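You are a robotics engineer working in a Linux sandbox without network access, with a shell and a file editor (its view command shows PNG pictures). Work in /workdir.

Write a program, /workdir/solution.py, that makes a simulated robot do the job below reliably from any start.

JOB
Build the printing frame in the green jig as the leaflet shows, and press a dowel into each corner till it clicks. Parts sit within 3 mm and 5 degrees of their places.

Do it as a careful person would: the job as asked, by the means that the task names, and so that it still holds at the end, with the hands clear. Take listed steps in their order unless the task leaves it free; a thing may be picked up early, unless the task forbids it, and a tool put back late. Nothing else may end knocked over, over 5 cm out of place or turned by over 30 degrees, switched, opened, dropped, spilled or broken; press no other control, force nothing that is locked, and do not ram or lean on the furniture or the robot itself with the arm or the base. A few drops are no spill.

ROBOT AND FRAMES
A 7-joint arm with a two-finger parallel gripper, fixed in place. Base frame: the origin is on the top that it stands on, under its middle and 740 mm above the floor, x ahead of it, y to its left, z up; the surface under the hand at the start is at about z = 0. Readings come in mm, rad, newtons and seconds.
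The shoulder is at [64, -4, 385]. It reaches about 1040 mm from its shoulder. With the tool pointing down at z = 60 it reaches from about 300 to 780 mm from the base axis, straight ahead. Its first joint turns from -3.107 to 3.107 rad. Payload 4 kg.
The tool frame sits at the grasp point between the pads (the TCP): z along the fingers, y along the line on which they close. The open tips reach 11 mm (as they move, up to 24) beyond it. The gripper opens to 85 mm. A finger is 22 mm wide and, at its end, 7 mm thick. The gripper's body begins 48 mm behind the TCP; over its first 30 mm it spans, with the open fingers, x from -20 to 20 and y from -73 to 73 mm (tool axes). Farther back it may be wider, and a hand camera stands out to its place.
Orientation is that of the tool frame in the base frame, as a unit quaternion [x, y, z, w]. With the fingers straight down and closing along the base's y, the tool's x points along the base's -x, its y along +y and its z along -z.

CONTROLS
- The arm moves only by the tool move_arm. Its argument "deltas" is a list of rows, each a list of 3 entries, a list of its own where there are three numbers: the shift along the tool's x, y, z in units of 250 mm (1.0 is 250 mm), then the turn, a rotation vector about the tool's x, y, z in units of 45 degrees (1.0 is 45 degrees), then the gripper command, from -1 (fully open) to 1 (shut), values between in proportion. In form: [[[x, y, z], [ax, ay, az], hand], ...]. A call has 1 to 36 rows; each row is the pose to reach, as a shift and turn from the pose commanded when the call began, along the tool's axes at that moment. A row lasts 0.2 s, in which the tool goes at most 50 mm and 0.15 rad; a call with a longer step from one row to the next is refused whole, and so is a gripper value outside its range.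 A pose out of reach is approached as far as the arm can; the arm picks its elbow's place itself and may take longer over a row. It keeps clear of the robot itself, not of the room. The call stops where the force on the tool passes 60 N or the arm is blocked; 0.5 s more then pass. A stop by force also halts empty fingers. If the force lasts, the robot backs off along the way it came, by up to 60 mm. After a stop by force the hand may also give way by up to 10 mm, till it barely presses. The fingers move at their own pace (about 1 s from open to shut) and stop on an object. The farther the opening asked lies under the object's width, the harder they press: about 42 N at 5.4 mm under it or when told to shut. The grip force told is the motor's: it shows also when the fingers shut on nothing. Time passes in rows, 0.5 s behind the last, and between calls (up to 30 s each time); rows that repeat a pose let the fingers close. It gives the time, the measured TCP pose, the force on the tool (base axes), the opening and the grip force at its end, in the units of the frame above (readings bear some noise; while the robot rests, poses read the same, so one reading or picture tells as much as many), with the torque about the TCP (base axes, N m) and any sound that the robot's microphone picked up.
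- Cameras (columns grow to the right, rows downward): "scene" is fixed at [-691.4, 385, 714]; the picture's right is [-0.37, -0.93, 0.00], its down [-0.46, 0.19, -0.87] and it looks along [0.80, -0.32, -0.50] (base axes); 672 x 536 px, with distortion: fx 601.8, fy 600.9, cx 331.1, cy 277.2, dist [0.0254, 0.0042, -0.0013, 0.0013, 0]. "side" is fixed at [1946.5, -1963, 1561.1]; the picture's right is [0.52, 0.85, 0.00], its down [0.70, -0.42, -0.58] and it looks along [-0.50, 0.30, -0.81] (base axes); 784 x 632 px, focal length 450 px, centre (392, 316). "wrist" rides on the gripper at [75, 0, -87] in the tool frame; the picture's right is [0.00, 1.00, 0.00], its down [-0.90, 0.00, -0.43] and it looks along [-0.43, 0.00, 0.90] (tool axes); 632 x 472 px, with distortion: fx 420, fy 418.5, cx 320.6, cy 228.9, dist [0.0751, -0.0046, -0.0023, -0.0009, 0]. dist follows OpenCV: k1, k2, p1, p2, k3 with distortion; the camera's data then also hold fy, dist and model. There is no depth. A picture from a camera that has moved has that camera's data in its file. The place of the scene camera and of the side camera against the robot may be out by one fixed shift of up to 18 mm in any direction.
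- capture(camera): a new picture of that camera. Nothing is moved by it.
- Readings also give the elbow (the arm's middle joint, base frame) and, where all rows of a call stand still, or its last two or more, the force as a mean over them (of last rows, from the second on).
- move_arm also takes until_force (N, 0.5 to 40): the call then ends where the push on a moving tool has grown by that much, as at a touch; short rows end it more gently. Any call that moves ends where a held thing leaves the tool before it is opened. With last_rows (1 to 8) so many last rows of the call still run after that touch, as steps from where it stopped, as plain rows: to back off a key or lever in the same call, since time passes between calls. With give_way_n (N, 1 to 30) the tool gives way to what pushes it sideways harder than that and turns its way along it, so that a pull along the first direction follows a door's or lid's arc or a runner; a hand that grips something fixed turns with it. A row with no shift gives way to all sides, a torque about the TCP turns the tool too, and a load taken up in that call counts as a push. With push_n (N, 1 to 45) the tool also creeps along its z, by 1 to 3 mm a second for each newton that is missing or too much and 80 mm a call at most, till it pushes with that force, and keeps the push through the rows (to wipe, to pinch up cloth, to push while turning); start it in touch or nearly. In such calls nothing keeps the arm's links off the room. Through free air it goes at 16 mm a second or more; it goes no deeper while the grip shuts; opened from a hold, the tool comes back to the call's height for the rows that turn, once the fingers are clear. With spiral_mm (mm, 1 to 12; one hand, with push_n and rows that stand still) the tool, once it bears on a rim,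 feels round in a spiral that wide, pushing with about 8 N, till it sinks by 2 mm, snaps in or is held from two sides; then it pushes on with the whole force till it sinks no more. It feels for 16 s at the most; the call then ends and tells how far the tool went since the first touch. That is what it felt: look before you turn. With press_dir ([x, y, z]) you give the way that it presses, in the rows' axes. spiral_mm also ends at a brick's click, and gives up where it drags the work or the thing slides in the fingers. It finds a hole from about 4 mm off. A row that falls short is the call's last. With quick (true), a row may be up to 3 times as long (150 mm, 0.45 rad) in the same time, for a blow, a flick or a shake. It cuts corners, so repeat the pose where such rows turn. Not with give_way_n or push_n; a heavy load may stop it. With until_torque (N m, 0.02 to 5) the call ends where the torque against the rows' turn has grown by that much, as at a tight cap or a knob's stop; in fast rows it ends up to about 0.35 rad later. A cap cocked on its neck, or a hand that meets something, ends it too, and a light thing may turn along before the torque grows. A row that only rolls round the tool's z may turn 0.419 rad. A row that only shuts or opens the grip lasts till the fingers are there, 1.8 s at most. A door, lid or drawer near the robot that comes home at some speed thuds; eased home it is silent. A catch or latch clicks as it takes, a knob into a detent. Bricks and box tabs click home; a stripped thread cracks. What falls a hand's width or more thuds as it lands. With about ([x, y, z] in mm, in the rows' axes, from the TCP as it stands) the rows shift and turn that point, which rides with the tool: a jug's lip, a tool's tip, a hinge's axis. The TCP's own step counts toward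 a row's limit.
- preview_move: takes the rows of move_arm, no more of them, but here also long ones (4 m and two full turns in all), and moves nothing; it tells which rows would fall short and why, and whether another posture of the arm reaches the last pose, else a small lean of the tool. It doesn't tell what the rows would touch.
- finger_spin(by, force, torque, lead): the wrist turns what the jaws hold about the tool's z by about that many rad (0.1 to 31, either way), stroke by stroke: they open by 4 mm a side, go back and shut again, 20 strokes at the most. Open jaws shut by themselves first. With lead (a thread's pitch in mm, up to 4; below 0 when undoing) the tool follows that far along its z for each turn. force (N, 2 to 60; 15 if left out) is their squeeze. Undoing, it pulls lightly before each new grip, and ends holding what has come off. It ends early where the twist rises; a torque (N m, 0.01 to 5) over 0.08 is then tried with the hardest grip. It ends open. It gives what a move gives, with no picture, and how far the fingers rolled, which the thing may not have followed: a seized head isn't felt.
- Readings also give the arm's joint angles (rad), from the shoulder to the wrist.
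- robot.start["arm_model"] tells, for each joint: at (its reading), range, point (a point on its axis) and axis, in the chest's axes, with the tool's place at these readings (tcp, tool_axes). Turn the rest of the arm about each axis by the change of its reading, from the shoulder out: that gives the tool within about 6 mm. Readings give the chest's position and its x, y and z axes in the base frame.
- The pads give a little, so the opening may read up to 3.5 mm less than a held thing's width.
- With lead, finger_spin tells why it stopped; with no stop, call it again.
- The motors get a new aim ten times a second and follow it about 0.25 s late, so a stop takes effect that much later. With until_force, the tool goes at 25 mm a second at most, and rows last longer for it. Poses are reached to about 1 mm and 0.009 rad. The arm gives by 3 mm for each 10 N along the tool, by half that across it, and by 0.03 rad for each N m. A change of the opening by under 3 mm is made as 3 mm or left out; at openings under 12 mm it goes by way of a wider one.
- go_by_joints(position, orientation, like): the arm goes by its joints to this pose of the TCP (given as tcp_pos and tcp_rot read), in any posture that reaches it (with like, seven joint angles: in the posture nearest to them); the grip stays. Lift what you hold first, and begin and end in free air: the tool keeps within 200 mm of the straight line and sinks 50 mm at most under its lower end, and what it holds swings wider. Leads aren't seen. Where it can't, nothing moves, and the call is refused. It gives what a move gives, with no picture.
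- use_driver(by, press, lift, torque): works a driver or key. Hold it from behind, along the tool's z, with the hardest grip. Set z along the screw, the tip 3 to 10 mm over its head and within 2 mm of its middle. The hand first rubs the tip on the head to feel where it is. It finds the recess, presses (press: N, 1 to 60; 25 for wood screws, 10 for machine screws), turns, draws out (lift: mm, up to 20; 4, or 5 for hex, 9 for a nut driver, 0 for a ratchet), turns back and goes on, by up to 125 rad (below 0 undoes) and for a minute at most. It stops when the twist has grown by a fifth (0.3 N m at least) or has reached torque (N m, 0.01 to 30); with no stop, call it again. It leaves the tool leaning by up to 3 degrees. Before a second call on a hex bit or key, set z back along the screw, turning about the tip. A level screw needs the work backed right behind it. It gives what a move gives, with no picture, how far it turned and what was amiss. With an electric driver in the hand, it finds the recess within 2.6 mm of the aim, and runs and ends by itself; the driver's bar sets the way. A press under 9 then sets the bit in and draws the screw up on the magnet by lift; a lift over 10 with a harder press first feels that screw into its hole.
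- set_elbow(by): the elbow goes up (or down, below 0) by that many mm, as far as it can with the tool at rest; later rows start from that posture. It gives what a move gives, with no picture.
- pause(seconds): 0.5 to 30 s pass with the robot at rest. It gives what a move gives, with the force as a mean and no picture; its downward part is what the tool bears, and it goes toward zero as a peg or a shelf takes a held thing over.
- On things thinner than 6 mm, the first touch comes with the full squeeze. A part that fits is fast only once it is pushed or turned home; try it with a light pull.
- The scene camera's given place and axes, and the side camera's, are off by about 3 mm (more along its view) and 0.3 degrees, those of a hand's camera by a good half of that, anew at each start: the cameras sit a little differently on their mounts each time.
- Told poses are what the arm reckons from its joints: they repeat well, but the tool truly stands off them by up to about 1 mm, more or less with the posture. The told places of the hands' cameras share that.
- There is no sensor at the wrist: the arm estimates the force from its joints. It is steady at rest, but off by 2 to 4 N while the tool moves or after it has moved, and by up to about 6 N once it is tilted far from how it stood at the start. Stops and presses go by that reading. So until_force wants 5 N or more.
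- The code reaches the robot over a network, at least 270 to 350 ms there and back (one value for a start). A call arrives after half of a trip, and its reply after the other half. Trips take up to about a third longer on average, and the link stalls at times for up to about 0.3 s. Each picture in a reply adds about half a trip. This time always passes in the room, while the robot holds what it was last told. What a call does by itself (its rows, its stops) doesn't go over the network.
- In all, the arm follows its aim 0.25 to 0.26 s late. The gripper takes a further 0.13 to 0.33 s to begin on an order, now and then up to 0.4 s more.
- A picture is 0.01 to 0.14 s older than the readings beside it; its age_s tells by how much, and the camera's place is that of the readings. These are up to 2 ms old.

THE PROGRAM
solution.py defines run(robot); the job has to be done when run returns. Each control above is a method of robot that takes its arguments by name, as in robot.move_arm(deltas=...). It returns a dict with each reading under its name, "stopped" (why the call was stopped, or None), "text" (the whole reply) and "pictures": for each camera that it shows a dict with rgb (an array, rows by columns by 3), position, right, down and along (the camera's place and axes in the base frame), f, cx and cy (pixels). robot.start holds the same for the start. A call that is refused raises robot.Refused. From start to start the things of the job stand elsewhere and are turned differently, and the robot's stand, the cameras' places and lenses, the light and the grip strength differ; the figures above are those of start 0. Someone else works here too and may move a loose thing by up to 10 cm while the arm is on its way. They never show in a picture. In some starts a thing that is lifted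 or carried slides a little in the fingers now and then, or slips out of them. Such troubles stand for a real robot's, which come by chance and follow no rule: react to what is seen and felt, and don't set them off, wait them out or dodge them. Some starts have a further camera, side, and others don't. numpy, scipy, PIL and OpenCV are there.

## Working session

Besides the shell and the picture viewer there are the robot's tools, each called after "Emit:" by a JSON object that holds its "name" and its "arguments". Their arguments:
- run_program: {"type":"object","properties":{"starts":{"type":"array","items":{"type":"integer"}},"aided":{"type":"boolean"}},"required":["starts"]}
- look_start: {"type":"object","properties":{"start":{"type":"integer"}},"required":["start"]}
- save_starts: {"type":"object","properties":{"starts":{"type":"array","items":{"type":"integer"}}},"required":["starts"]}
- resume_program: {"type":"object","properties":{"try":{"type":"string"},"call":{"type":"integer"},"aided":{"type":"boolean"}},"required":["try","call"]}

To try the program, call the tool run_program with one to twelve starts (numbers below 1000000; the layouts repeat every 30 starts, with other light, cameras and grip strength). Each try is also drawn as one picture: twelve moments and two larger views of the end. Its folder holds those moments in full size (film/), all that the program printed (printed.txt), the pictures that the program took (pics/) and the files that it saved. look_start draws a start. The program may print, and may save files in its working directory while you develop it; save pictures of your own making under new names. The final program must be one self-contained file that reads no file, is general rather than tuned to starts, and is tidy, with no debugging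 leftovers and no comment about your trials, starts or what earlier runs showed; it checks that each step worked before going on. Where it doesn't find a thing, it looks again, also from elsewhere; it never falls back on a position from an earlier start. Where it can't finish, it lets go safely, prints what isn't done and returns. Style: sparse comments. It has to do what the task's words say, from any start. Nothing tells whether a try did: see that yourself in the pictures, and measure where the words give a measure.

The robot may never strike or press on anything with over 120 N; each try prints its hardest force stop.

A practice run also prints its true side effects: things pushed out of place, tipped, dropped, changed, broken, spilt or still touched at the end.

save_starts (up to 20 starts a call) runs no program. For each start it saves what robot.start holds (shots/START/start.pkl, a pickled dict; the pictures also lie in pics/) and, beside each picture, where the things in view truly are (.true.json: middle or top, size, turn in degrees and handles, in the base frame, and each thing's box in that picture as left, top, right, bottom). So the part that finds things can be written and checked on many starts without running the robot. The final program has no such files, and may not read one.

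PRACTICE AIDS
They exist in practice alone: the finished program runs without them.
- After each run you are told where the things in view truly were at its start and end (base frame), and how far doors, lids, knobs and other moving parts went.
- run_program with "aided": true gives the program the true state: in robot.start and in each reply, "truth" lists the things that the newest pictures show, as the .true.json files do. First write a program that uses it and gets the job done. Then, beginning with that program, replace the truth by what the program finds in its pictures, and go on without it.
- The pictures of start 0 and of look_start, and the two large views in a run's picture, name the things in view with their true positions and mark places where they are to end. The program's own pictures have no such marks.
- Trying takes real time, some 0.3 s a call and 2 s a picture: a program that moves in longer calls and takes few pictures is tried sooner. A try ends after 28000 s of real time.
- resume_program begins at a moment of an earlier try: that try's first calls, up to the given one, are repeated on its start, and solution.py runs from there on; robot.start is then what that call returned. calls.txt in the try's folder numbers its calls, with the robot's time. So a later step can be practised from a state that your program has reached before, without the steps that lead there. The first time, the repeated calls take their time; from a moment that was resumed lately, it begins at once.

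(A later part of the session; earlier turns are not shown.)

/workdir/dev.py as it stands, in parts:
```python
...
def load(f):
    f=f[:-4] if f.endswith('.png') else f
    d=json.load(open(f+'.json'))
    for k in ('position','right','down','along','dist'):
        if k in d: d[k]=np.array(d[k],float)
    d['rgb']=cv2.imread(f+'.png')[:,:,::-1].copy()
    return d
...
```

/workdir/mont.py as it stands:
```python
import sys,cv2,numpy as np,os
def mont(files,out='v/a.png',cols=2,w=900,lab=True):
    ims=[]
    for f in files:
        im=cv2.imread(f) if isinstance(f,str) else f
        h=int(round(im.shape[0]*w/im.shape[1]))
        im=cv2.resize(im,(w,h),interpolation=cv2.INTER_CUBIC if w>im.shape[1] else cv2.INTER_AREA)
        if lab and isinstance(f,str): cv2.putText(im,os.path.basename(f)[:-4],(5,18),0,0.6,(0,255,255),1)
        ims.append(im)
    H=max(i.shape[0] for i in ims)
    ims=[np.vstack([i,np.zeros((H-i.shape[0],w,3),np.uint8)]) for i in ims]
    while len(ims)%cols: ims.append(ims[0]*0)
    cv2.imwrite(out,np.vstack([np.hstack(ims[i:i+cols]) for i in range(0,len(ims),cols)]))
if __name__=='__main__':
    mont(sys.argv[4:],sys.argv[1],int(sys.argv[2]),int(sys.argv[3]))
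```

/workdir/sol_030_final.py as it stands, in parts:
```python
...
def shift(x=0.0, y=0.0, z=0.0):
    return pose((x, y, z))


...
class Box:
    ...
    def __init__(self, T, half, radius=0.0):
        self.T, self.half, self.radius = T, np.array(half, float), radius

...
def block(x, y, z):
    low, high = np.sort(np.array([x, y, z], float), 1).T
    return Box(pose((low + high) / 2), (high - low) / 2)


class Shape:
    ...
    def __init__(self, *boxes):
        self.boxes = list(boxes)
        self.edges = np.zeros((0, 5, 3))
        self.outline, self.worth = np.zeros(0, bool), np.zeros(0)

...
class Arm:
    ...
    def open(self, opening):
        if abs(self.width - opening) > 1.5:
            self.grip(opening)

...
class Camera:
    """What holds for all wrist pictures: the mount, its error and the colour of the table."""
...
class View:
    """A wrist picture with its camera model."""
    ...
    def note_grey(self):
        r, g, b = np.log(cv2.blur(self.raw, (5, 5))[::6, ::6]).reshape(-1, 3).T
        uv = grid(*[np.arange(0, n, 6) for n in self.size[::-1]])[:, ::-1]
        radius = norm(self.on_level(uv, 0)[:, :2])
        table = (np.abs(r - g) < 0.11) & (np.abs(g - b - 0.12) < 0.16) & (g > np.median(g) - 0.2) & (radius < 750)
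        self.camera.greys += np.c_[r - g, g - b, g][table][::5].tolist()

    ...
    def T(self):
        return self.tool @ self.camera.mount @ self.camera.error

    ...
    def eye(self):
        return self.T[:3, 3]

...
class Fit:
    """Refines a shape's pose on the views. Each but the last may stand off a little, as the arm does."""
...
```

Emit:
{"name": "run_program", "arguments": {"starts": [825030,776513,362806,672678,95586,239828,130812,48051,841105,712472,541295,83263]}}

```text
start 825030: the program ran to its end; ended at 903 s after 430 calls; force stops 0; side effects: none; picture: runs/030_start825030/film.png
truly, at the start (base frame, mm): frame jig middle [258.0, 201.0, 16.0], turned -88.0 degrees; long frame bar middle [-39.0, 315.0, 18.0], turned 91.0 degrees; short frame bar middle [596.0, 247.0, 18.0], turned 95.0 degrees; long frame bar middle [27.0, 316.0, 18.0], turned 91.0 degrees; short frame bar middle [658.0, 253.0, 18.0], turned 95.0 degrees; beech dowel middle [513.0, 187.0, 11.0], turned 178.0 degrees; beech dowel middle [540.0, 345.0, 11.0], turned 34.0 degrees; beech dowel middle [559.0, 133.0, 11.0], turned 63.0 degrees; beech dowel middle [557.0, 174.0, 11.0], turned 1.0 degrees; frame leaflet middle [331.0, 508.0, 133.0], turned -2.0 degrees; dowel board middle [595.0, 247.0, 9.0], turned 5.0 degrees
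truly, at the end (base frame, mm): frame jig middle [258.0, 201.0, 16.0], turned -88.0 degrees; long frame bar middle [171.0, 197.0, 33.0], turned 92.0 degrees; short frame bar middle [262.0, 64.0, 33.0], turned -178.0 degrees; long frame bar middle [343.0, 204.0, 33.0], turned 92.0 degrees; short frame bar middle [252.0, 336.0, 33.0], turned -178.0 degrees; beech dowel middle [166.0, 333.0, 41.0], turned 145.0 degrees; beech dowel middle [176.0, 60.0, 41.0], turned 84.0 degrees; beech dowel middle [349.0, 68.0, 41.0], turned 33.0 degrees; beech dowel middle [338.0, 339.0, 40.0], turned 172.0 degrees; frame leaflet middle [331.0, 508.0, 133.0], turned -2.0 degrees; dowel board middle [595.0, 247.0, 9.0], turned 5.0 degrees
Looking again: the dowel does not stand in its hole
Looking again: the corner is not where it was

start 776513: the program ran to its end; ended at 830 s after 389 calls; force stops 0; side effects: none; picture: runs/030_start776513/film.png
truly, at the start (base frame, mm): frame jig middle [25.0, 435.0, 16.0], turned 45.0 degrees; long frame bar middle [-309.0, 273.0, 18.0], turned 158.0 degrees; short frame bar middle [259.0, 637.0, 18.0], turned 130.0 degrees; long frame bar middle [-174.0, 287.0, 18.0], turned 139.0 degrees; short frame bar middle [316.0, 697.0, 18.0], turned -36.0 degrees; beech dowel middle [200.0, 544.0, 5.0], turned -153.0 degrees; beech dowel middle [273.0, 566.0, 11.0], turned 94.0 degrees; beech dowel middle [237.0, 606.0, 11.0], turned -9.0 degrees; long bar board middle [-196.0, 263.0, 3.0], turned 49.0 degrees; frame leaflet middle [-97.0, 745.0, 133.0], turned 45.0 degrees
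truly, at the end (base frame, mm): frame jig middle [25.0, 435.0, 16.0], turned 45.0 degrees; long frame bar middle [-37.0, 496.0, 33.0], turned 45.0 degrees; short frame bar middle [-72.0, 339.0, 33.0], turned -45.0 degrees; long frame bar middle [85.0, 375.0, 33.0], turned 45.0 degrees; short frame bar middle [120.0, 532.0, 33.0], turned -45.0 degrees; beech dowel middle [-133.0, 400.0, 41.0], turned 99.0 degrees; beech dowel middle [-11.0, 278.0, 41.0], turned 58.0 degrees; beech dowel middle [181.0, 471.0, 41.0], turned 126.0 degrees; beech dowel middle [59.0, 592.0, 40.0], turned -32.0 degrees; long bar board middle [-196.0, 263.0, 3.0], turned 49.0 degrees; dowel board middle [258.0, 636.0, 9.0], turned 40.0 degrees; frame leaflet middle [-97.0, 745.0, 133.0], turned 45.0 degrees
truly, parts that move: brown mailer left inner wall turns from 90 (shut) to 0 (open) degrees: 0 at the start, 0 to 0 on the way, 0 at the end; brown mailer left outer wall turns from 90 (shut) to 0 (open) degrees: -0 at the start, -0 to -0 on the way, -0 at the end; brown mailer left back ear turns from 90 (shut) to 0 (open) degrees: 0 at the start, 0 to 0 on the way, 0 at the end; brown mailer left front ear turns from 90 (shut) to 0 (open) degrees: -0 at the start, -0 to -0 on the way, -0 at the end; brown mailer front wall turns from 90 (shut) to 0 (open) degrees: 0 at the start, 0 to 0 on the way, 0 at the end; brown mailer right front ear turns from 90 (shut) to 0 (open) degrees: -0 at the start, -0 to -0 on the way, -0 at the end; brown mailer back wall turns from 90 (shut) to 0 (open) degrees: -0 at the start, -0 to -0 on the way, -0 at the end; brown mailer lid turns from 90 (shut) to 0 (open) degrees: -0 at the start, -0 to -0 on the way, -0 at the end

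start 362806: the program ran to its end; ended at 777 s after 355 calls; force stops 0; side effects: none; picture: runs/030_start362806/film.png
truly, at the start (base frame, mm): frame jig middle [325.0, 290.0, 16.0], turned 0.0 degrees; long frame bar middle [9.0, 352.0, 18.0], turned 84.0 degrees; short frame bar middle [632.0, 334.0, 18.0], turned 94.0 degrees; long frame bar middle [75.0, 345.0, 18.0], turned 84.0 degrees; short frame bar middle [710.0, 298.0, 18.0], turned 97.0 degrees; beech dowel middle [674.0, 212.0, 11.0], turned -46.0 degrees; beech dowel middle [539.0, 268.0, 5.0], turned -167.0 degrees; beech dowel middle [565.0, 435.0, 5.0], turned 67.0 degrees; dowel board middle [647.0, 291.0, 9.0], turned 7.0 degrees
truly, at the end (base frame, mm): frame jig middle [325.0, 290.0, 16.0], turned 0.0 degrees; long frame bar middle [326.0, 377.0, 33.0], turned 0.0 degrees; short frame bar middle [190.0, 291.0, 33.0], turned 90.0 degrees; long frame bar middle [325.0, 205.0, 33.0], turned 0.0 degrees; short frame bar middle [462.0, 291.0, 33.0], turned 90.0 degrees; beech dowel middle [461.0, 205.0, 41.0], turned 42.0 degrees; beech dowel middle [189.0, 205.0, 41.0], turned -31.0 degrees; beech dowel middle [190.0, 377.0, 41.0], turned -147.0 degrees; beech dowel middle [462.0, 377.0, 40.0], turned -124.0 degrees; frame leaflet middle [382.0, 548.0, 133.0], turned -2.0 degrees; long bar board middle [42.0, 348.0, 3.0], turned -6.0 degrees
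truly, parts that move: brown mailer left inner wall turns from 90 (shut) to 0 (open) degrees: 0 at the start, 0 to 0 on the way, 0 at the end; brown mailer left outer wall turns from 90 (shut) to 0 (open) degrees: -0 at the start, -0 to -0 on the way, -0 at the end; brown mailer left back ear turns from 90 (shut) to 0 (open) degrees: 0 at the start, 0 to 0 on the way, 0 at the end; brown mailer left front ear turns from 90 (shut) to 0 (open) degrees: -0 at the start, -0 to -0 on the way, -0 at the end; brown mailer front wall turns from 90 (shut) to 0 (open) degrees: 0 at the start, 0 to 0 on the way, 0 at the end; brown mailer right front ear turns from 90 (shut) to 0 (open) degrees: -0 at the start, -0 to -0 on the way, -0 at the end; brown mailer back wall turns from 90 (shut) to 0 (open) degrees: -0 at the start, -0 to -0 on the way, -0 at the end; brown mailer right inner wall turns from 90 (shut) to 0 (open) degrees: 0 at the start, 0 to 0 on the way, 0 at the end

start 672678: the program ran to its end; ended at 797 s after 387 calls; force stops 0; side effects: none; picture: runs/030_start672678/film.png
truly, at the start (base frame, mm): frame jig middle [275.0, 290.0, 16.0], turned 0.0 degrees; long frame bar middle [-72.0, 425.0, 18.0], turned 94.0 degrees; short frame bar middle [577.0, 296.0, 18.0], turned 90.0 degrees; long frame bar middle [13.0, 339.0, 18.0], turned 89.0 degrees; short frame bar middle [635.0, 184.0, 18.0], turned -86.0 degrees; beech dowel middle [489.0, 274.0, 11.0], turned -14.0 degrees; beech dowel middle [478.0, 168.0, 5.0], turned -13.0 degrees; beech dowel middle [471.0, 214.0, 5.0], turned -178.0 degrees; beech dowel middle [458.0, 410.0, 5.0], turned -12.0 degrees
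truly, at the end (base frame, mm): frame jig middle [275.0, 290.0, 16.0], turned 0.0 degrees; long frame bar middle [276.0, 377.0, 33.0], turned 0.0 degrees; short frame bar middle [140.0, 291.0, 33.0], turned 90.0 degrees; long frame bar middle [275.0, 204.0, 33.0], turned 0.0 degrees; short frame bar middle [412.0, 291.0, 33.0], turned -90.0 degrees; beech dowel middle [412.0, 377.0, 41.0], turned 171.0 degrees; beech dowel middle [140.0, 204.0, 41.0], turned 25.0 degrees; beech dowel middle [140.0, 377.0, 41.0], turned 139.0 degrees; beech dowel middle [412.0, 205.0, 41.0], turned 73.0 degrees; frame leaflet middle [387.0, 576.0, 133.0], turned -2.0 degrees; dowel board middle [576.0, 297.0, 9.0], turned 0.0 degrees; long bar board middle [-20.0, 340.0, 3.0], turned -1.0 degrees

start 95586: the program ran to its end; ended at 995 s after 466 calls; force stops 1, the hardest at 60 N; side effects: none; picture: runs/030_start95586/film.png
truly, at the start (base frame, mm): frame jig middle [325.0, 290.0, 16.0], turned 0.0 degrees; long frame bar middle [-12.0, 417.0, 18.0], turned -69.0 degrees; short frame bar middle [609.0, 315.0, 18.0], turned 94.0 degrees; long frame bar middle [85.0, 322.0, 18.0], turned 90.0 degrees; short frame bar middle [692.0, 301.0, 18.0], turned 88.0 degrees; beech dowel middle [522.0, 283.0, 5.0], turned -171.0 degrees; beech dowel middle [543.0, 389.0, 11.0], turned -5.0 degrees; frame leaflet middle [380.0, 581.0, 133.0], turned -5.0 degrees; long bar board middle [52.0, 322.0, 3.0], turned 0.0 degrees; dowel board middle [629.0, 303.0, 9.0], turned -2.0 degrees
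truly, at the end (base frame, mm): frame jig middle [325.0, 290.0, 16.0], turned 0.0 degrees; long frame bar middle [325.0, 377.0, 33.0], turned 180.0 degrees; short frame bar middle [189.0, 290.0, 33.0], turned 90.0 degrees; long frame bar middle [325.0, 204.0, 33.0], turned 0.0 degrees; short frame bar middle [461.0, 290.0, 33.0], turned 90.0 degrees; beech dowel middle [189.0, 377.0, 41.0], turned 98.0 degrees; beech dowel middle [461.0, 376.0, 40.0], turned 126.0 degrees; beech dowel middle [461.0, 205.0, 41.0], turned 161.0 degrees; beech dowel middle [189.0, 204.0, 41.0], turned 155.0 degrees; frame leaflet middle [380.0, 581.0, 133.0], turned -5.0 degrees; long bar board middle [52.0, 322.0, 3.0], turned 0.0 degrees; dowel board middle [638.0, 302.0, 9.0], turned -3.0 degrees
truly, parts that move: brown mailer front wall turns from 90 (shut) to 0 (open) degrees: 0 at the start, 0 to 0 on the way, 0 at the end; brown mailer right front ear turns from 90 (shut) to 0 (open) degrees: -0 at the start, -0 to -0 on the way, -0 at the end
Looking again: the fingers did not close on the short bar
Looking again: no grip reaches a dowel
Looking again: no grip reaches a dowel
Looking again: the fingers did not close on the dowel

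start 239828: the program ran to its end; ended at 679 s after 332 calls; force stops 0; side effects: none; picture: runs/030_start239828/film.png
truly, at the start (base frame, mm): frame jig middle [375.0, 240.0, 16.0], turned 0.0 degrees; long frame bar middle [65.0, 313.0, 18.0], turned 91.0 degrees; short frame bar middle [676.0, 235.0, 18.0], turned 90.0 degrees; long frame bar middle [131.0, 314.0, 18.0], turned 91.0 degrees; short frame bar middle [724.0, 199.0, 18.0], turned -91.0 degrees; beech dowel middle [559.0, 324.0, 5.0], turned -15.0 degrees; beech dowel middle [673.0, 111.0, 9.0], turned -61.0 degrees; beech dowel middle [637.0, 126.0, 11.0], turned -39.0 degrees; beech dowel middle [775.0, 329.0, 8.0], turned 52.0 degrees; frame leaflet middle [411.0, 510.0, 133.0], turned -1.0 degrees; dowel board middle [675.0, 235.0, 9.0], turned 0.0 degrees; long bar board middle [98.0, 314.0, 3.0], turned 1.0 degrees
truly, at the end (base frame, mm): frame jig middle [375.0, 240.0, 16.0], turned 0.0 degrees; long frame bar middle [376.0, 326.0, 33.0], turned 0.0 degrees; short frame bar middle [240.0, 241.0, 33.0], turned 90.0 degrees; long frame bar middle [376.0, 155.0, 33.0], turned 0.0 degrees; short frame bar middle [512.0, 241.0, 33.0], turned -90.0 degrees; beech dowel middle [512.0, 155.0, 41.0], turned 54.0 degrees; beech dowel middle [240.0, 155.0, 41.0], turned 57.0 degrees; beech dowel middle [240.0, 327.0, 41.0], turned -9.0 degrees; beech dowel middle [512.0, 326.0, 41.0], turned 4.0 degrees; frame leaflet middle [411.0, 510.0, 133.0], turned -1.0 degrees; long bar board middle [98.0, 314.0, 3.0], turned 1.0 degrees; dowel board middle [676.0, 235.0, 9.0], turned 0.0 degrees
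Looking again: no grip reaches a dowel

start 130812: the program ran to its end; ended at 772 s after 370 calls; force stops 1, the hardest at 60 N; side effects: none; picture: runs/030_start130812/film.png
truly, at the start (base frame, mm): frame jig middle [325.0, 240.0, 16.0], turned 0.0 degrees; long frame bar middle [15.0, 307.0, 18.0], turned 95.0 degrees; short frame bar middle [614.0, 284.0, 18.0], turned 86.0 degrees; long frame bar middle [81.0, 312.0, 18.0], turned 95.0 degrees; short frame bar middle [676.0, 280.0, 18.0], turned 86.0 degrees; beech dowel middle [506.0, 356.0, 5.0], turned -4.0 degrees; beech dowel middle [583.0, 325.0, 11.0], turned 41.0 degrees; beech dowel middle [549.0, 184.0, 11.0], turned 73.0 degrees; beech dowel middle [652.0, 159.0, 9.0], turned -121.0 degrees; frame leaflet middle [354.0, 523.0, 133.0], turned -1.0 degrees; dowel board middle [613.0, 284.0, 9.0], turned -4.0 degrees
truly, at the end (base frame, mm): frame jig middle [325.0, 240.0, 16.0], turned 0.0 degrees; long frame bar middle [325.0, 327.0, 33.0], turned 0.0 degrees; short frame bar middle [189.0, 241.0, 33.0], turned -90.0 degrees; long frame bar middle [325.0, 155.0, 33.0], turned 0.0 degrees; short frame bar middle [461.0, 241.0, 33.0], turned 90.0 degrees; beech dowel middle [461.0, 326.0, 41.0], turned 39.0 degrees; beech dowel middle [189.0, 327.0, 41.0], turned 17.0 degrees; beech dowel middle [461.0, 155.0, 41.0], turned 82.0 degrees; beech dowel middle [189.0, 155.0, 41.0], turned 79.0 degrees; frame leaflet middle [354.0, 523.0, 133.0], turned -1.0 degrees; dowel board middle [613.0, 284.0, 9.0], turned -4.0 degrees; long bar board middle [48.0, 309.0, 3.0], turned 5.0 degrees
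Looking again: the dowel is not where it was

start 48051: the program ran to its end; ended at 822 s after 400 calls; force stops 0; side effects: none; picture: runs/030_start48051/film.png
truly, at the start (base frame, mm): frame jig middle [346.0, 211.0, 16.0], turned 77.0 degrees; long frame bar middle [6.0, 351.0, 18.0], turned 87.0 degrees; short frame bar middle [657.0, 325.0, 18.0], turned 106.0 degrees; long frame bar middle [72.0, 348.0, 18.0], turned 87.0 degrees; short frame bar middle [710.0, 406.0, 18.0], turned 118.0 degrees; beech dowel middle [532.0, 161.0, 5.0], turned 19.0 degrees; beech dowel middle [603.0, 393.0, 11.0], turned 34.0 degrees; beech dowel middle [529.0, 221.0, 5.0], turned 176.0 degrees; beech dowel middle [626.0, 297.0, 11.0], turned 25.0 degrees; dowel board middle [656.0, 325.0, 9.0], turned 16.0 degrees; frame leaflet middle [359.0, 587.0, 133.0], turned -3.0 degrees
truly, at the end (base frame, mm): frame jig middle [346.0, 211.0, 16.0], turned 77.0 degrees; long frame bar middle [262.0, 229.0, 33.0], turned 77.0 degrees; short frame bar middle [316.0, 78.0, 33.0], turned 168.0 degrees; long frame bar middle [430.0, 192.0, 33.0], turned 77.0 degrees; short frame bar middle [375.0, 344.0, 33.0], turned 168.0 degrees; beech dowel middle [232.0, 97.0, 41.0], turned 87.0 degrees; beech dowel middle [459.0, 325.0, 41.0], turned 126.0 degrees; beech dowel middle [400.0, 60.0, 41.0], turned 67.0 degrees; beech dowel middle [291.0, 362.0, 40.0], turned -56.0 degrees; dowel board middle [656.0, 324.0, 9.0], turned 16.0 degrees; frame leaflet middle [359.0, 587.0, 133.0], turned -3.0 degrees; long bar board middle [39.0, 350.0, 3.0], turned -3.0 degrees
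truly, parts that move: brown mailer front wall turns from 90 (shut) to 0 (open) degrees: 0 at the start, 0 to 0 on the way, 0 at the end; brown mailer right front ear turns from 90 (shut) to 0 (open) degrees: -0 at the start, -0 to -0 on the way, -0 at the end
Looking again: the dowel slipped out of the fingers
Looking again: the dowel slipped out of the fingers

start 841105: the program ran to its end; ended at 772 s after 368 calls; force stops 0; side effects: none; picture: runs/030_start841105/film.png
truly, at the start (base frame, mm): frame jig middle [375.0, 290.0, 16.0], turned 0.0 degrees; long frame bar middle [41.0, 356.0, 18.0], turned 89.0 degrees; short frame bar middle [684.0, 255.0, 18.0], turned 84.0 degrees; long frame bar middle [107.0, 355.0, 18.0], turned 89.0 degrees; short frame bar middle [746.0, 249.0, 18.0], turned 84.0 degrees
truly, at the end (base frame, mm): frame jig middle [375.0, 290.0, 16.0], turned 0.0 degrees; long frame bar middle [375.0, 376.0, 33.0], turned 0.0 degrees; short frame bar middle [239.0, 291.0, 33.0], turned 90.0 degrees; long frame bar middle [376.0, 204.0, 33.0], turned 0.0 degrees; short frame bar middle [511.0, 290.0, 33.0], turned 90.0 degrees; beech dowel middle [511.0, 376.0, 40.0], turned -54.0 degrees; beech dowel middle [239.0, 377.0, 41.0], turned 152.0 degrees; beech dowel middle [240.0, 205.0, 41.0], turned 59.0 degrees; beech dowel middle [512.0, 204.0, 41.0], turned 101.0 degrees; frame leaflet middle [401.0, 588.0, 133.0], turned 1.0 degrees; long bar board middle [74.0, 356.0, 3.0], turned -1.0 degrees; dowel board middle [683.0, 256.0, 9.0], turned -6.0 degrees
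truly, parts that move: brown mailer left inner wall turns from 90 (shut) to 0 (open) degrees: 0 at the start, 0 to 0 on the way, 0 at the end; brown mailer left outer wall turns from 90 (shut) to 0 (open) degrees: -0 at the start, -0 to -0 on the way, -0 at the end; brown mailer front wall turns from 90 (shut) to 0 (open) degrees: 0 at the start, 0 to 0 on the way, 0 at the end; brown mailer left front ear turns from 90 (shut) to 0 (open) degrees: -0 at the start, -0 to -0 on the way, -0 at the end; brown mailer right front ear turns from 90 (shut) to 0 (open) degrees: -0 at the start, -0 to -0 on the way, -0 at the end

start 712472: the program ran to its end; ended at 823 s after 390 calls; force stops 0; side effects: none; picture: runs/030_start712472/film.png
truly, at the start (base frame, mm): frame jig middle [435.0, -25.0, 16.0], turned -45.0 degrees; long frame bar middle [234.0, 237.0, 18.0], turned 50.0 degrees; short frame bar middle [676.0, -196.0, 18.0], turned 42.0 degrees; long frame bar middle [285.0, 195.0, 18.0], turned 50.0 degrees; short frame bar middle [708.0, -251.0, 18.0], turned 50.0 degrees; beech dowel middle [580.0, -168.0, 11.0], turned -35.0 degrees; beech dowel middle [612.0, -303.0, 11.0], turned 18.0 degrees; beech dowel middle [797.0, -216.0, 5.0], turned -3.0 degrees; beech dowel middle [534.0, -192.0, 5.0], turned 139.0 degrees; dowel board middle [659.0, -211.0, 9.0], turned -40.0 degrees; frame leaflet middle [655.0, 148.0, 133.0], turned -41.0 degrees
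truly, at the end (base frame, mm): frame jig middle [435.0, -25.0, 16.0], turned -45.0 degrees; long frame bar middle [373.0, -85.0, 33.0], turned -45.0 degrees; short frame bar middle [530.0, -121.0, 33.0], turned 45.0 degrees; long frame bar middle [496.0, 35.0, 33.0], turned -45.0 degrees; short frame bar middle [339.0, 71.0, 33.0], turned -135.0 degrees; beech dowel middle [469.0, -182.0, 41.0], turned 83.0 degrees; beech dowel middle [592.0, -61.0, 41.0], turned -149.0 degrees; beech dowel middle [400.0, 132.0, 41.0], turned 46.0 degrees; beech dowel middle [277.0, 11.0, 41.0], turned -105.0 degrees; frame leaflet middle [655.0, 148.0, 133.0], turned -41.0 degrees; dowel board middle [660.0, -210.0, 9.0], turned -40.0 degrees; long bar board middle [260.0, 216.0, 3.0], turned -40.0 degrees
truly, parts that move: brown mailer left front ear turns from 90 (shut) to 0 (open) degrees: -0 at the start, -0 to -0 on the way, -0 at the end; brown mailer front wall turns from 90 (shut) to 0 (open) degrees: 0 at the start, 0 to 0 on the way, 0 at the end; brown mailer right outer wall turns from 90 (shut) to 0 (open) degrees: -0 at the start, -0 to -0 on the way, -0 at the end; brown mailer right front ear turns from 90 (shut) to 0 (open) degrees: -0 at the start, -0 to -0 on the way, -0 at the end; brown mailer right inner wall turns from 90 (shut) to 0 (open) degrees: 0 at the start, 0 to 0 on the way, 0 at the end

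start 541295: the program ran to its end; ended at 813 s after 387 calls; force stops 0; side effects: none; picture: runs/030_start541295/film.png
truly, at the start (base frame, mm): frame jig middle [506.0, -95.0, 16.0], turned -45.0 degrees; long frame bar middle [308.0, 154.0, 18.0], turned 43.0 degrees; short frame bar middle [713.0, -302.0, 18.0], turned 43.0 degrees; long frame bar middle [353.0, 106.0, 18.0], turned 43.0 degrees; short frame bar middle [755.0, -347.0, 18.0], turned 43.0 degrees; beech dowel middle [556.0, -344.0, 5.0], turned 11.0 degrees; beech dowel middle [721.0, -174.0, 11.0], turned -49.0 degrees; beech dowel middle [771.0, -199.0, 11.0], turned -105.0 degrees; beech dowel middle [629.0, -259.0, 11.0], turned -44.0 degrees; frame leaflet middle [747.0, 53.0, 133.0], turned -43.0 degrees; dowel board middle [713.0, -301.0, 9.0], turned -47.0 degrees
truly, at the end (base frame, mm): frame jig middle [506.0, -95.0, 16.0], turned -45.0 degrees; long frame bar middle [445.0, -157.0, 33.0], turned -45.0 degrees; short frame bar middle [602.0, -192.0, 33.0], turned 45.0 degrees; long frame bar middle [567.0, -35.0, 33.0], turned 135.0 degrees; short frame bar middle [410.0, 0.0, 33.0], turned -135.0 degrees; beech dowel middle [541.0, -253.0, 41.0], turned -132.0 degrees; beech dowel middle [471.0, 61.0, 41.0], turned -36.0 degrees; beech dowel middle [663.0, -131.0, 41.0], turned -162.0 degrees; beech dowel middle [349.0, -60.0, 40.0], turned 79.0 degrees; frame leaflet middle [747.0, 53.0, 133.0], turned -43.0 degrees; dowel board middle [713.0, -301.0, 9.0], turned -48.0 degrees; long bar board middle [330.0, 130.0, 3.0], turned -47.0 degrees

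start 83263: the program ran to its end; ended at 665 s after 333 calls; force stops 0; side effects: none; picture: runs/030_start83263/film.png
truly, at the start (base frame, mm): frame jig middle [333.0, 219.0, 16.0], turned -97.0 degrees; long frame bar middle [-11.0, 351.0, 18.0], turned 89.0 degrees; short frame bar middle [596.0, 180.0, 18.0], turned 96.0 degrees; long frame bar middle [55.0, 350.0, 18.0], turned 89.0 degrees; short frame bar middle [719.0, 289.0, 18.0], turned -108.0 degrees; beech dowel middle [666.0, 144.0, 5.0], turned 71.0 degrees; beech dowel middle [639.0, 419.0, 5.0], turned -45.0 degrees; beech dowel middle [544.0, 406.0, 9.0], turned 115.0 degrees; frame leaflet middle [391.0, 558.0, 133.0], turned -1.0 degrees; long bar board middle [22.0, 350.0, 3.0], turned -1.0 degrees
truly, at the end (base frame, mm): frame jig middle [333.0, 219.0, 16.0], turned -97.0 degrees; long frame bar middle [248.0, 230.0, 33.0], turned 83.0 degrees; short frame bar middle [316.0, 85.0, 33.0], turned 173.0 degrees; long frame bar middle [419.0, 208.0, 33.0], turned 83.0 degrees; short frame bar middle [350.0, 354.0, 33.0], turned -7.0 degrees; beech dowel middle [231.0, 96.0, 41.0], turned -52.0 degrees; beech dowel middle [264.0, 365.0, 40.0], turned 10.0 degrees; beech dowel middle [402.0, 74.0, 41.0], turned 76.0 degrees; frame leaflet middle [391.0, 558.0, 133.0], turned -1.0 degrees; dowel board middle [625.0, 285.0, 9.0], turned 0.0 degrees; long bar board middle [22.0, 350.0, 3.0], turned -1.0 degrees
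truly, parts that move: brown mailer front wall turns from 90 (shut) to 0 (open) degrees: 0 at the start, 0 to 0 on the way, 0 at the end
```

View /workdir/runs/030_start83263/film.png

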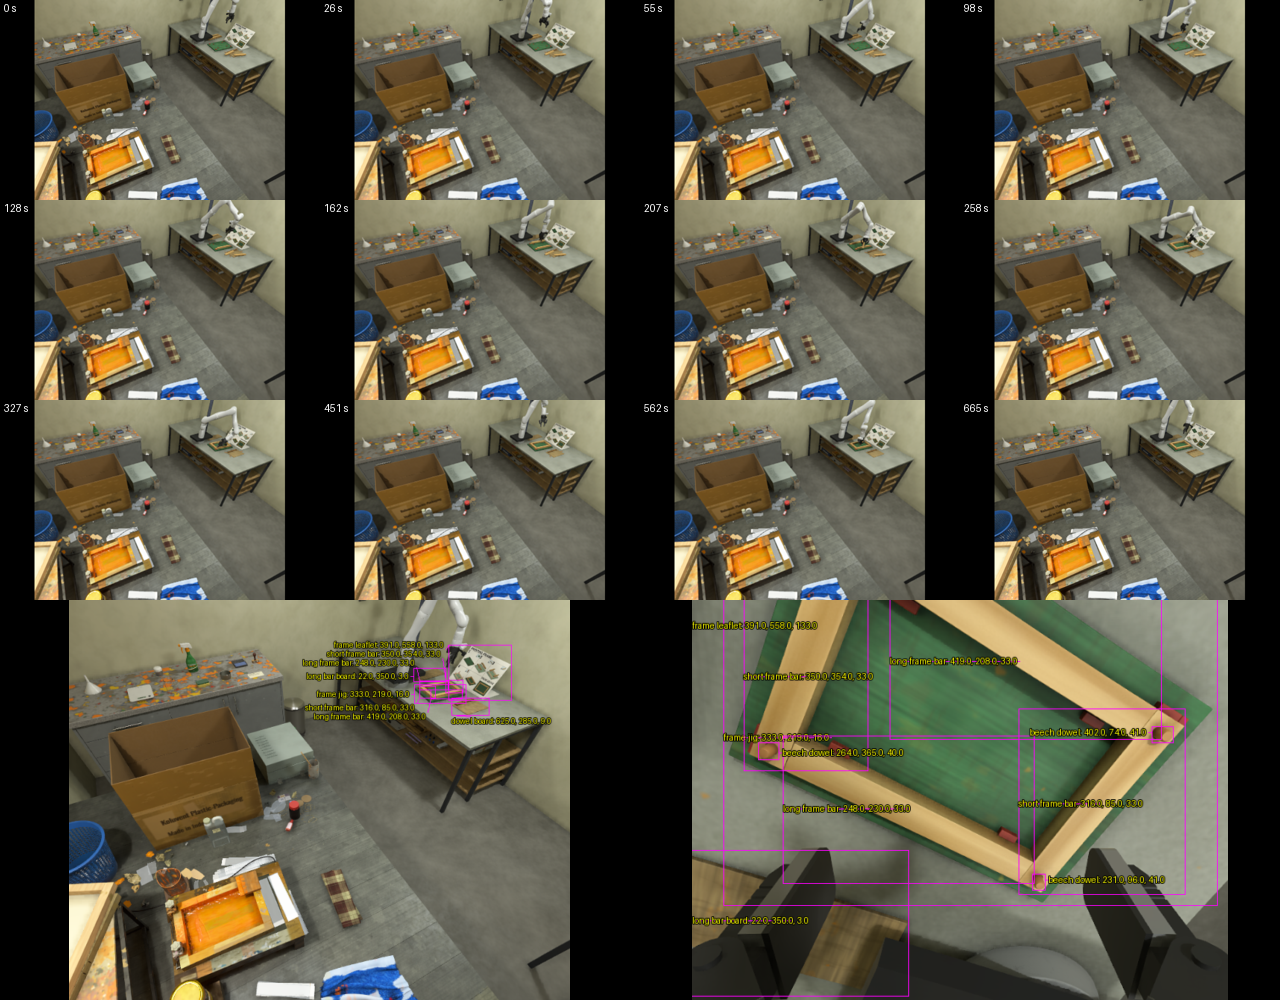

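```bash
cd /workdir && ls runs/030_start83263 runs/030_start83263/film; ls runs/030_start83263/pics | tail -4; for d in runs/030_*; do echo $d $(cat $d/printed.txt | wc -l) $(grep -ci "snap\|click" $d/calls.txt); done; tail -5 runs/030_start83263/calls.txt | cut -c1-300
```

```text
runs/030_start83263:
calls.txt
film
film.png
pics
printed.txt
solution.py

runs/030_start83263/film:
00_0s.png
01_26s.png
02_55s.png
03_98s.png
04_128s.png
05_162s.png
06_207s.png
07_258s.png
08_327s.png
09_451s.png
10_562s.png
11_665s.png
366_wrist.json
366_wrist.png
380_wrist.json
380_wrist.png
runs/030_start130812 1 0
runs/030_start239828 1 0
runs/030_start362806 0 0
runs/030_start48051 2 0
runs/030_start541295 0 0
runs/030_start672678 0 0
runs/030_start712472 0 0
runs/030_start776513 0 0
runs/030_start825030 2 0
runs/030_start83263 0 0
runs/030_start841105 0 0
runs/030_start95586 4 0
325 658.2 s move_arm
326 660.0 s move_arm
327 662.5 s go_by_joints
328 664.9 s move_arm
329 665.2 s capture
```

```bash
cd /workdir && cat > corner.py <<'EOF'
import sys,glob,json,numpy as np,cv2
d=sys.argv[1]; P=np.array([float(x) for x in sys.argv[2:5]]); out=[]
for f in sorted(glob.glob(d+'/pics/*_wrist.json')):
    j=json.load(open(f)); 
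    R=np.array([j['right'],j['down'],j['along']]); c=R@(P-np.array(j['position']))
    if c[2]<50: continue
    u,v=j['f']*c[0]/c[2]+j['cx'],j['f']*c[1]/c[2]+j['cy']
    if 10<u<622 and 10<v<460:
        im=cv2.imread(f[:-4]+'png'); h=int(45*j['f']/c[2]); t=cv2.getRectSubPix(im,(2*h,2*h),(u,v)); t=cv2.resize(t,(240,240),interpolation=cv2.INTER_CUBIC)
        cv2.putText(t,f.split('/')[-1][:3],(4,18),0,0.6,(0,0,255),2); out.append(t)
out=out[-10:]; out+=[np.zeros_like(out[0])]*(-len(out)%5)
cv2.imwrite('v/a.png',np.vstack([np.hstack(out[i:i+5]) for i in range(0,len(out),5)]))
EOF
head -c 600 runs/030_start83263/pics/380_wrist.json; python3 corner.py runs/030_start83263 435 343 50
```

```text
{"position": [410.4, 253.7, 339.1], "right": [0.382, -0.9242, -0.0], "down": [-0.8408, -0.3475, 0.415], "along": [-0.3836, -0.1585, -0.9098], "f": 420.0, "cx": 320.6, "cy": 228.9, "fy": 418.5, "dist": [0.0751, -0.0046, -0.0023, -0.0009, 0], "model": "radial", "age_s": 0.05}
```

View /workdir/v/a.png

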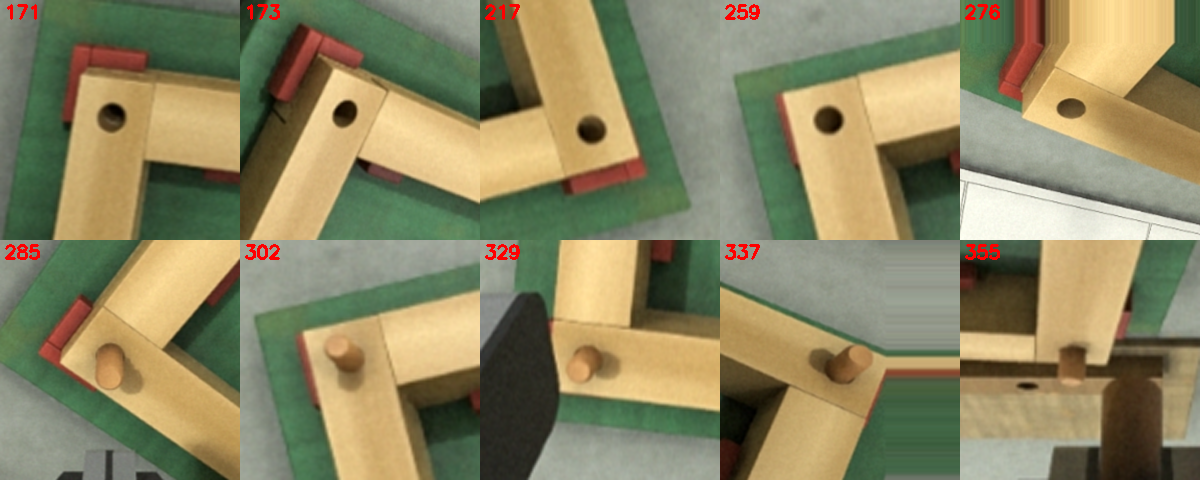

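```bash
cd /workdir && cat > solution.py <<'EOF'
def run(robot):
    robot.move_arm(deltas=[[[0,0,-0.1*k],[0,0,0],-1] for k in range(1,5)])
    robot.capture(camera="wrist")
EOF
cat L.sh G.sh pic.sh
```

```text
#!/bin/bash
# usage: L.sh run start [tail] [a]   (a: with arm lines)
F='sift|VIEW|^   \.'; [ -n "$4" ] && F='sift|VIEW'
grep -v -E "$F" runs/$(printf %03d $1)_start$2/log.txt | sed -e "s/{'stopped in row.*//" -e 's/stopped in row/row/' -e 's/the force on the tool changed.*/TOUCH/' -e 's/np.float64//g' -e 's/array//g' -e 's/  */ /g' -e 's/\[ /[/g' -e 's/ \]/]/g' | cut -c1-170 | uniq | tail -n ${3:-40}
#!/bin/bash
# usage: G.sh run start regex
grep -n -E "$3" runs/$(printf %03d $1)_start$2/log.txt | sed -e "s/{'stopped in row.*//" -e 's/stopped in row/row/' -e 's/the force on the tool changed.*/TOUCH/' -e "s/{'stops so far[^}]*}//" -e 's/np.float64//g' -e 's/array//g' -e 's/  */ /g' -e 's/\[ /[/g' -e 's/ \]/]/g' | cut -c1-${W:-150}
#!/bin/bash
# usage: pic.sh run start cols width view...
R=runs/$(printf %03d $1)_start$2; F=($(ls $R/pics/*wrist.png | sort -t/ -k4 -n)); c=$3; w=$4; shift 4
python3 mont.py v/a.png $c $w $(for i in "$@"; do echo ${F[$i]}; done)
```

Emit:
{"name": "resume_program", "arguments": {"try": "030_start83263", "call": 329}}

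```text
start 83263: the program ran to its end; ended at 669 s after 2 calls; force stops 0; side effects: none; picture: runs/031_start83263/film.png
truly, at the start (base frame, mm): frame jig middle [333.0, 219.0, 16.0], turned -97.0 degrees; long frame bar middle [-11.0, 351.0, 18.0], turned 89.0 degrees; short frame bar middle [596.0, 180.0, 18.0], turned 96.0 degrees; long frame bar middle [55.0, 350.0, 18.0], turned 89.0 degrees; short frame bar middle [719.0, 289.0, 18.0], turned -108.0 degrees; beech dowel middle [666.0, 144.0, 5.0], turned 71.0 degrees; beech dowel middle [639.0, 419.0, 5.0], turned -45.0 degrees; beech dowel middle [544.0, 406.0, 9.0], turned 115.0 degrees; frame leaflet middle [391.0, 558.0, 133.0], turned -1.0 degrees; long bar board middle [22.0, 350.0, 3.0], turned -1.0 degrees
truly, at the end (base frame, mm): frame jig middle [333.0, 219.0, 16.0], turned -97.0 degrees; long frame bar middle [248.0, 230.0, 33.0], turned 83.0 degrees; short frame bar middle [317.0, 85.0, 33.0], turned 173.0 degrees; long frame bar middle [419.0, 209.0, 33.0], turned 83.0 degrees; short frame bar middle [351.0, 355.0, 33.0], turned -7.0 degrees; beech dowel middle [456.0, 126.0, 5.0], turned 160.0 degrees; beech dowel middle [402.0, 74.0, 41.0], turned 77.0 degrees; frame leaflet middle [391.0, 558.0, 133.0], turned -1.0 degrees; dowel board middle [625.0, 285.0, 9.0], turned 0.0 degrees
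truly, parts that move: brown mailer front wall turns from 90 (shut) to 0 (open) degrees: 0 at the start, 0 to 0 on the way, 0 at the end
```

View /workdir/runs/031_start83263/film.png

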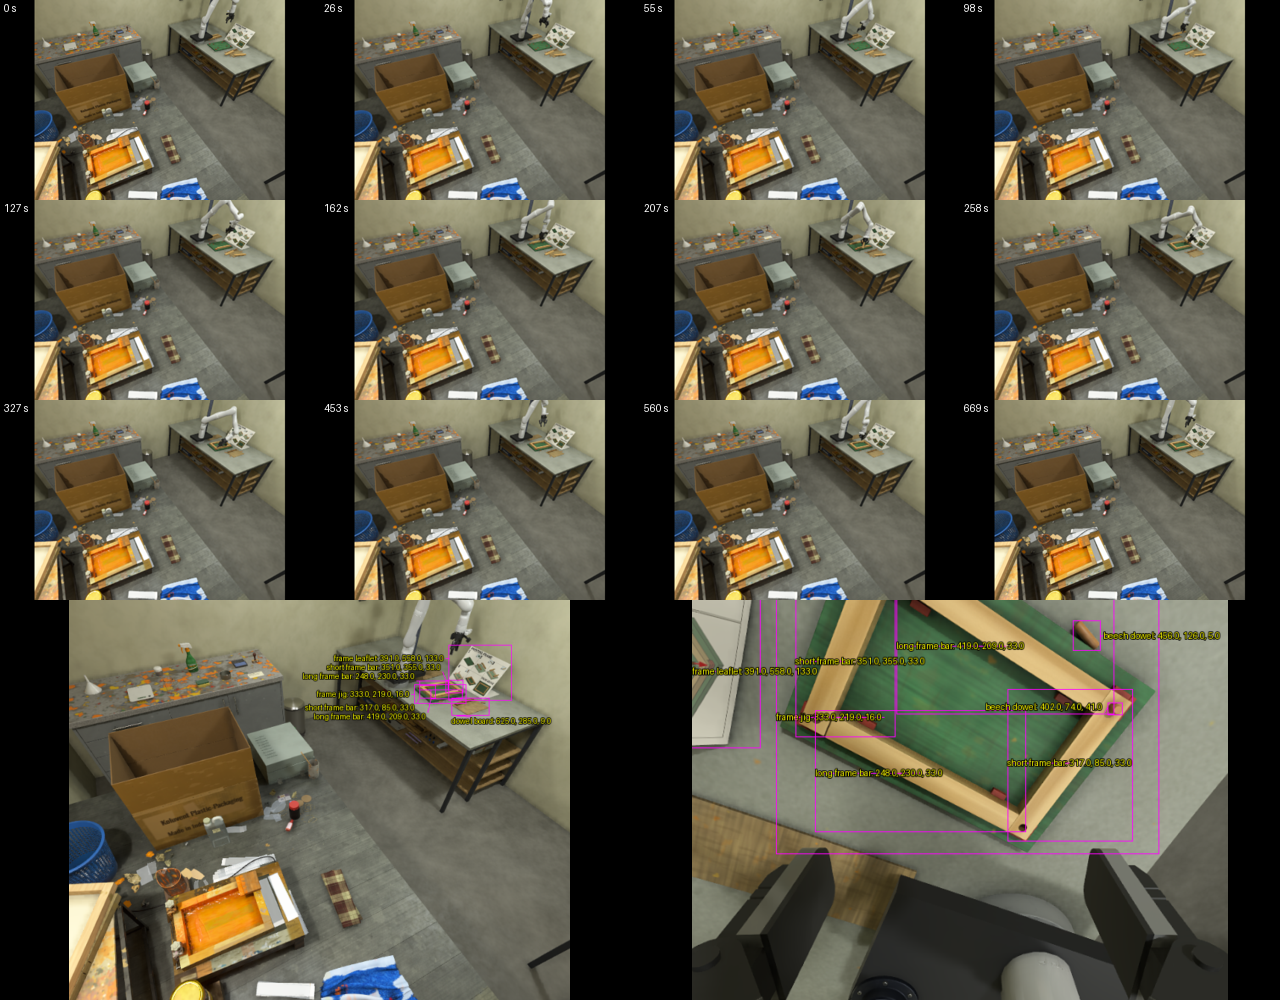

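```bash
cd /workdir && cp sol_030_final.py solution.py; ls runs/031_start83263 runs/031_start83263/pics | tail; head -3 runs/031_start83263/calls.txt; tail -4 runs/031_start83263/calls.txt; python3 mont.py v/b.png 2 632 runs/030_start83263/pics/380_wrist.png runs/030_start83263/pics/366_wrist.png; ls runs/030_start83263/pics/*.png | xargs -n1 basename | tr '\n' ' '
```

```text
film.png
pics
printed.txt
solution.py

runs/031_start83263/pics:
377_wrist.json
377_wrist.png
379_wrist.json
379_wrist.png
1 1.3 s move_arm
2 5.5 s go_by_joints
3 5.8 s capture
328 666.5 s move_arm
329 666.8 s capture
330 668.6 s move_arm
331 668.9 s capture
000_scene.png 000_side.png 000_wrist.png 004_wrist.png 006_wrist.png 009_wrist.png 011_wrist.png 014_wrist.png 018_wrist.png 024_wrist.png 029_wrist.png 032_wrist.png 036_wrist.png 046_wrist.png 054_wrist.png 063_wrist.png 065_wrist.png 067_wrist.png 075_wrist.png 083_wrist.png 090_wrist.png 093_wrist.png 095_wrist.png 098_wrist.png 100_wrist.png 108_wrist.png 115_wrist.png 121_wrist.png 125_wrist.png 127_wrist.png 129_wrist.png 133_wrist.png 140_wrist.png 144_wrist.png 151_wrist.png 154_wrist.png 157_wrist.png 159_wrist.png 162_wrist.png 169_wrist.png 171_wrist.png 173_wrist.png 179_wrist.png 191_wrist.png 201_wrist.png 217_wrist.png 222_wrist.png 236_wrist.png 245_wrist.png 259_wrist.png 264_wrist.png 276_wrist.png 285_wrist.png 302_wrist.png 307_wrist.png 329_wrist.png 337_wrist.png 355_wrist.png 366_wrist.png 380_wrist.png 
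```

View /workdir/v/b.png

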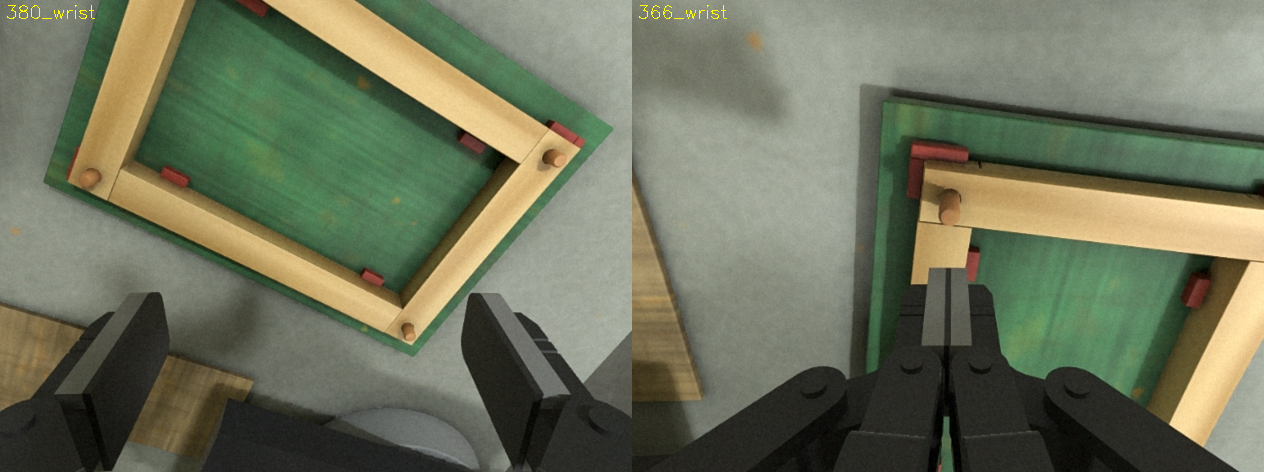

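```bash
cd /workdir && cat > meas.py <<'EOF'
import sys,json,numpy as np
from PIL import Image
import sol_030_final as S
d='runs/030_start83263/pics/'
def pic(n):
    j=json.load(open(d+'%03d_wrist.json'%n)); j['rgb']=np.array(Image.open(d+'%03d_wrist.png'%n).convert('RGB')); return j
p0=pic(0); cam=S.Camera(np.eye(4))
def view(n):
    v=S.View.__new__(S.View); v.beside_fingers=lambda:np.ones((472,632),np.float32); v.__init__(pic(n),cam,85); return v
for n in (4,6,9,11,14): view(n).note_grey()
def fit(xy,ns):
    best=None
    for z in (40,44,48,52):
        f=S.Fit(S.DOWEL,S.shift(*xy,z),[view(n) for n in ns],(2,2,5,0.5,0.5,0.01),[S.block((-999,999),(-999,999),(0,44.9))],(4,3,2,1.5,1))
        if not best or f.count>best.count: best=f
    print(xy,ns,best.T[:3,3].round(1),round(best.share,2))
fit((435,343),[285]);fit((435,343),[302,329,337]);fit((435,343),[329,337,355])
fit((402,74),[366]);fit((402,74),[380]);fit((231,96),[302,380]);fit((264,365),[302,380])
EOF
python3 meas.py; python3 build.py dev
```

```text
(435, 343) [285] [437.8 345.6  47.8] 0.95
(435, 343) [302, 329, 337] [438.5 346.3  31. ] 0.91
(435, 343) [329, 337, 355] [436.  340.   41.4] 0.88
(402, 74) [366] [402.  74.  40.] 0.0
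(402, 74) [380] [399.6  73.7  39.6] 0.77
(231, 96) [302, 380] [229.2  99.   44.7] 0.56
(264, 365) [302, 380] [265.4 366.8  47.9] 0.27
```

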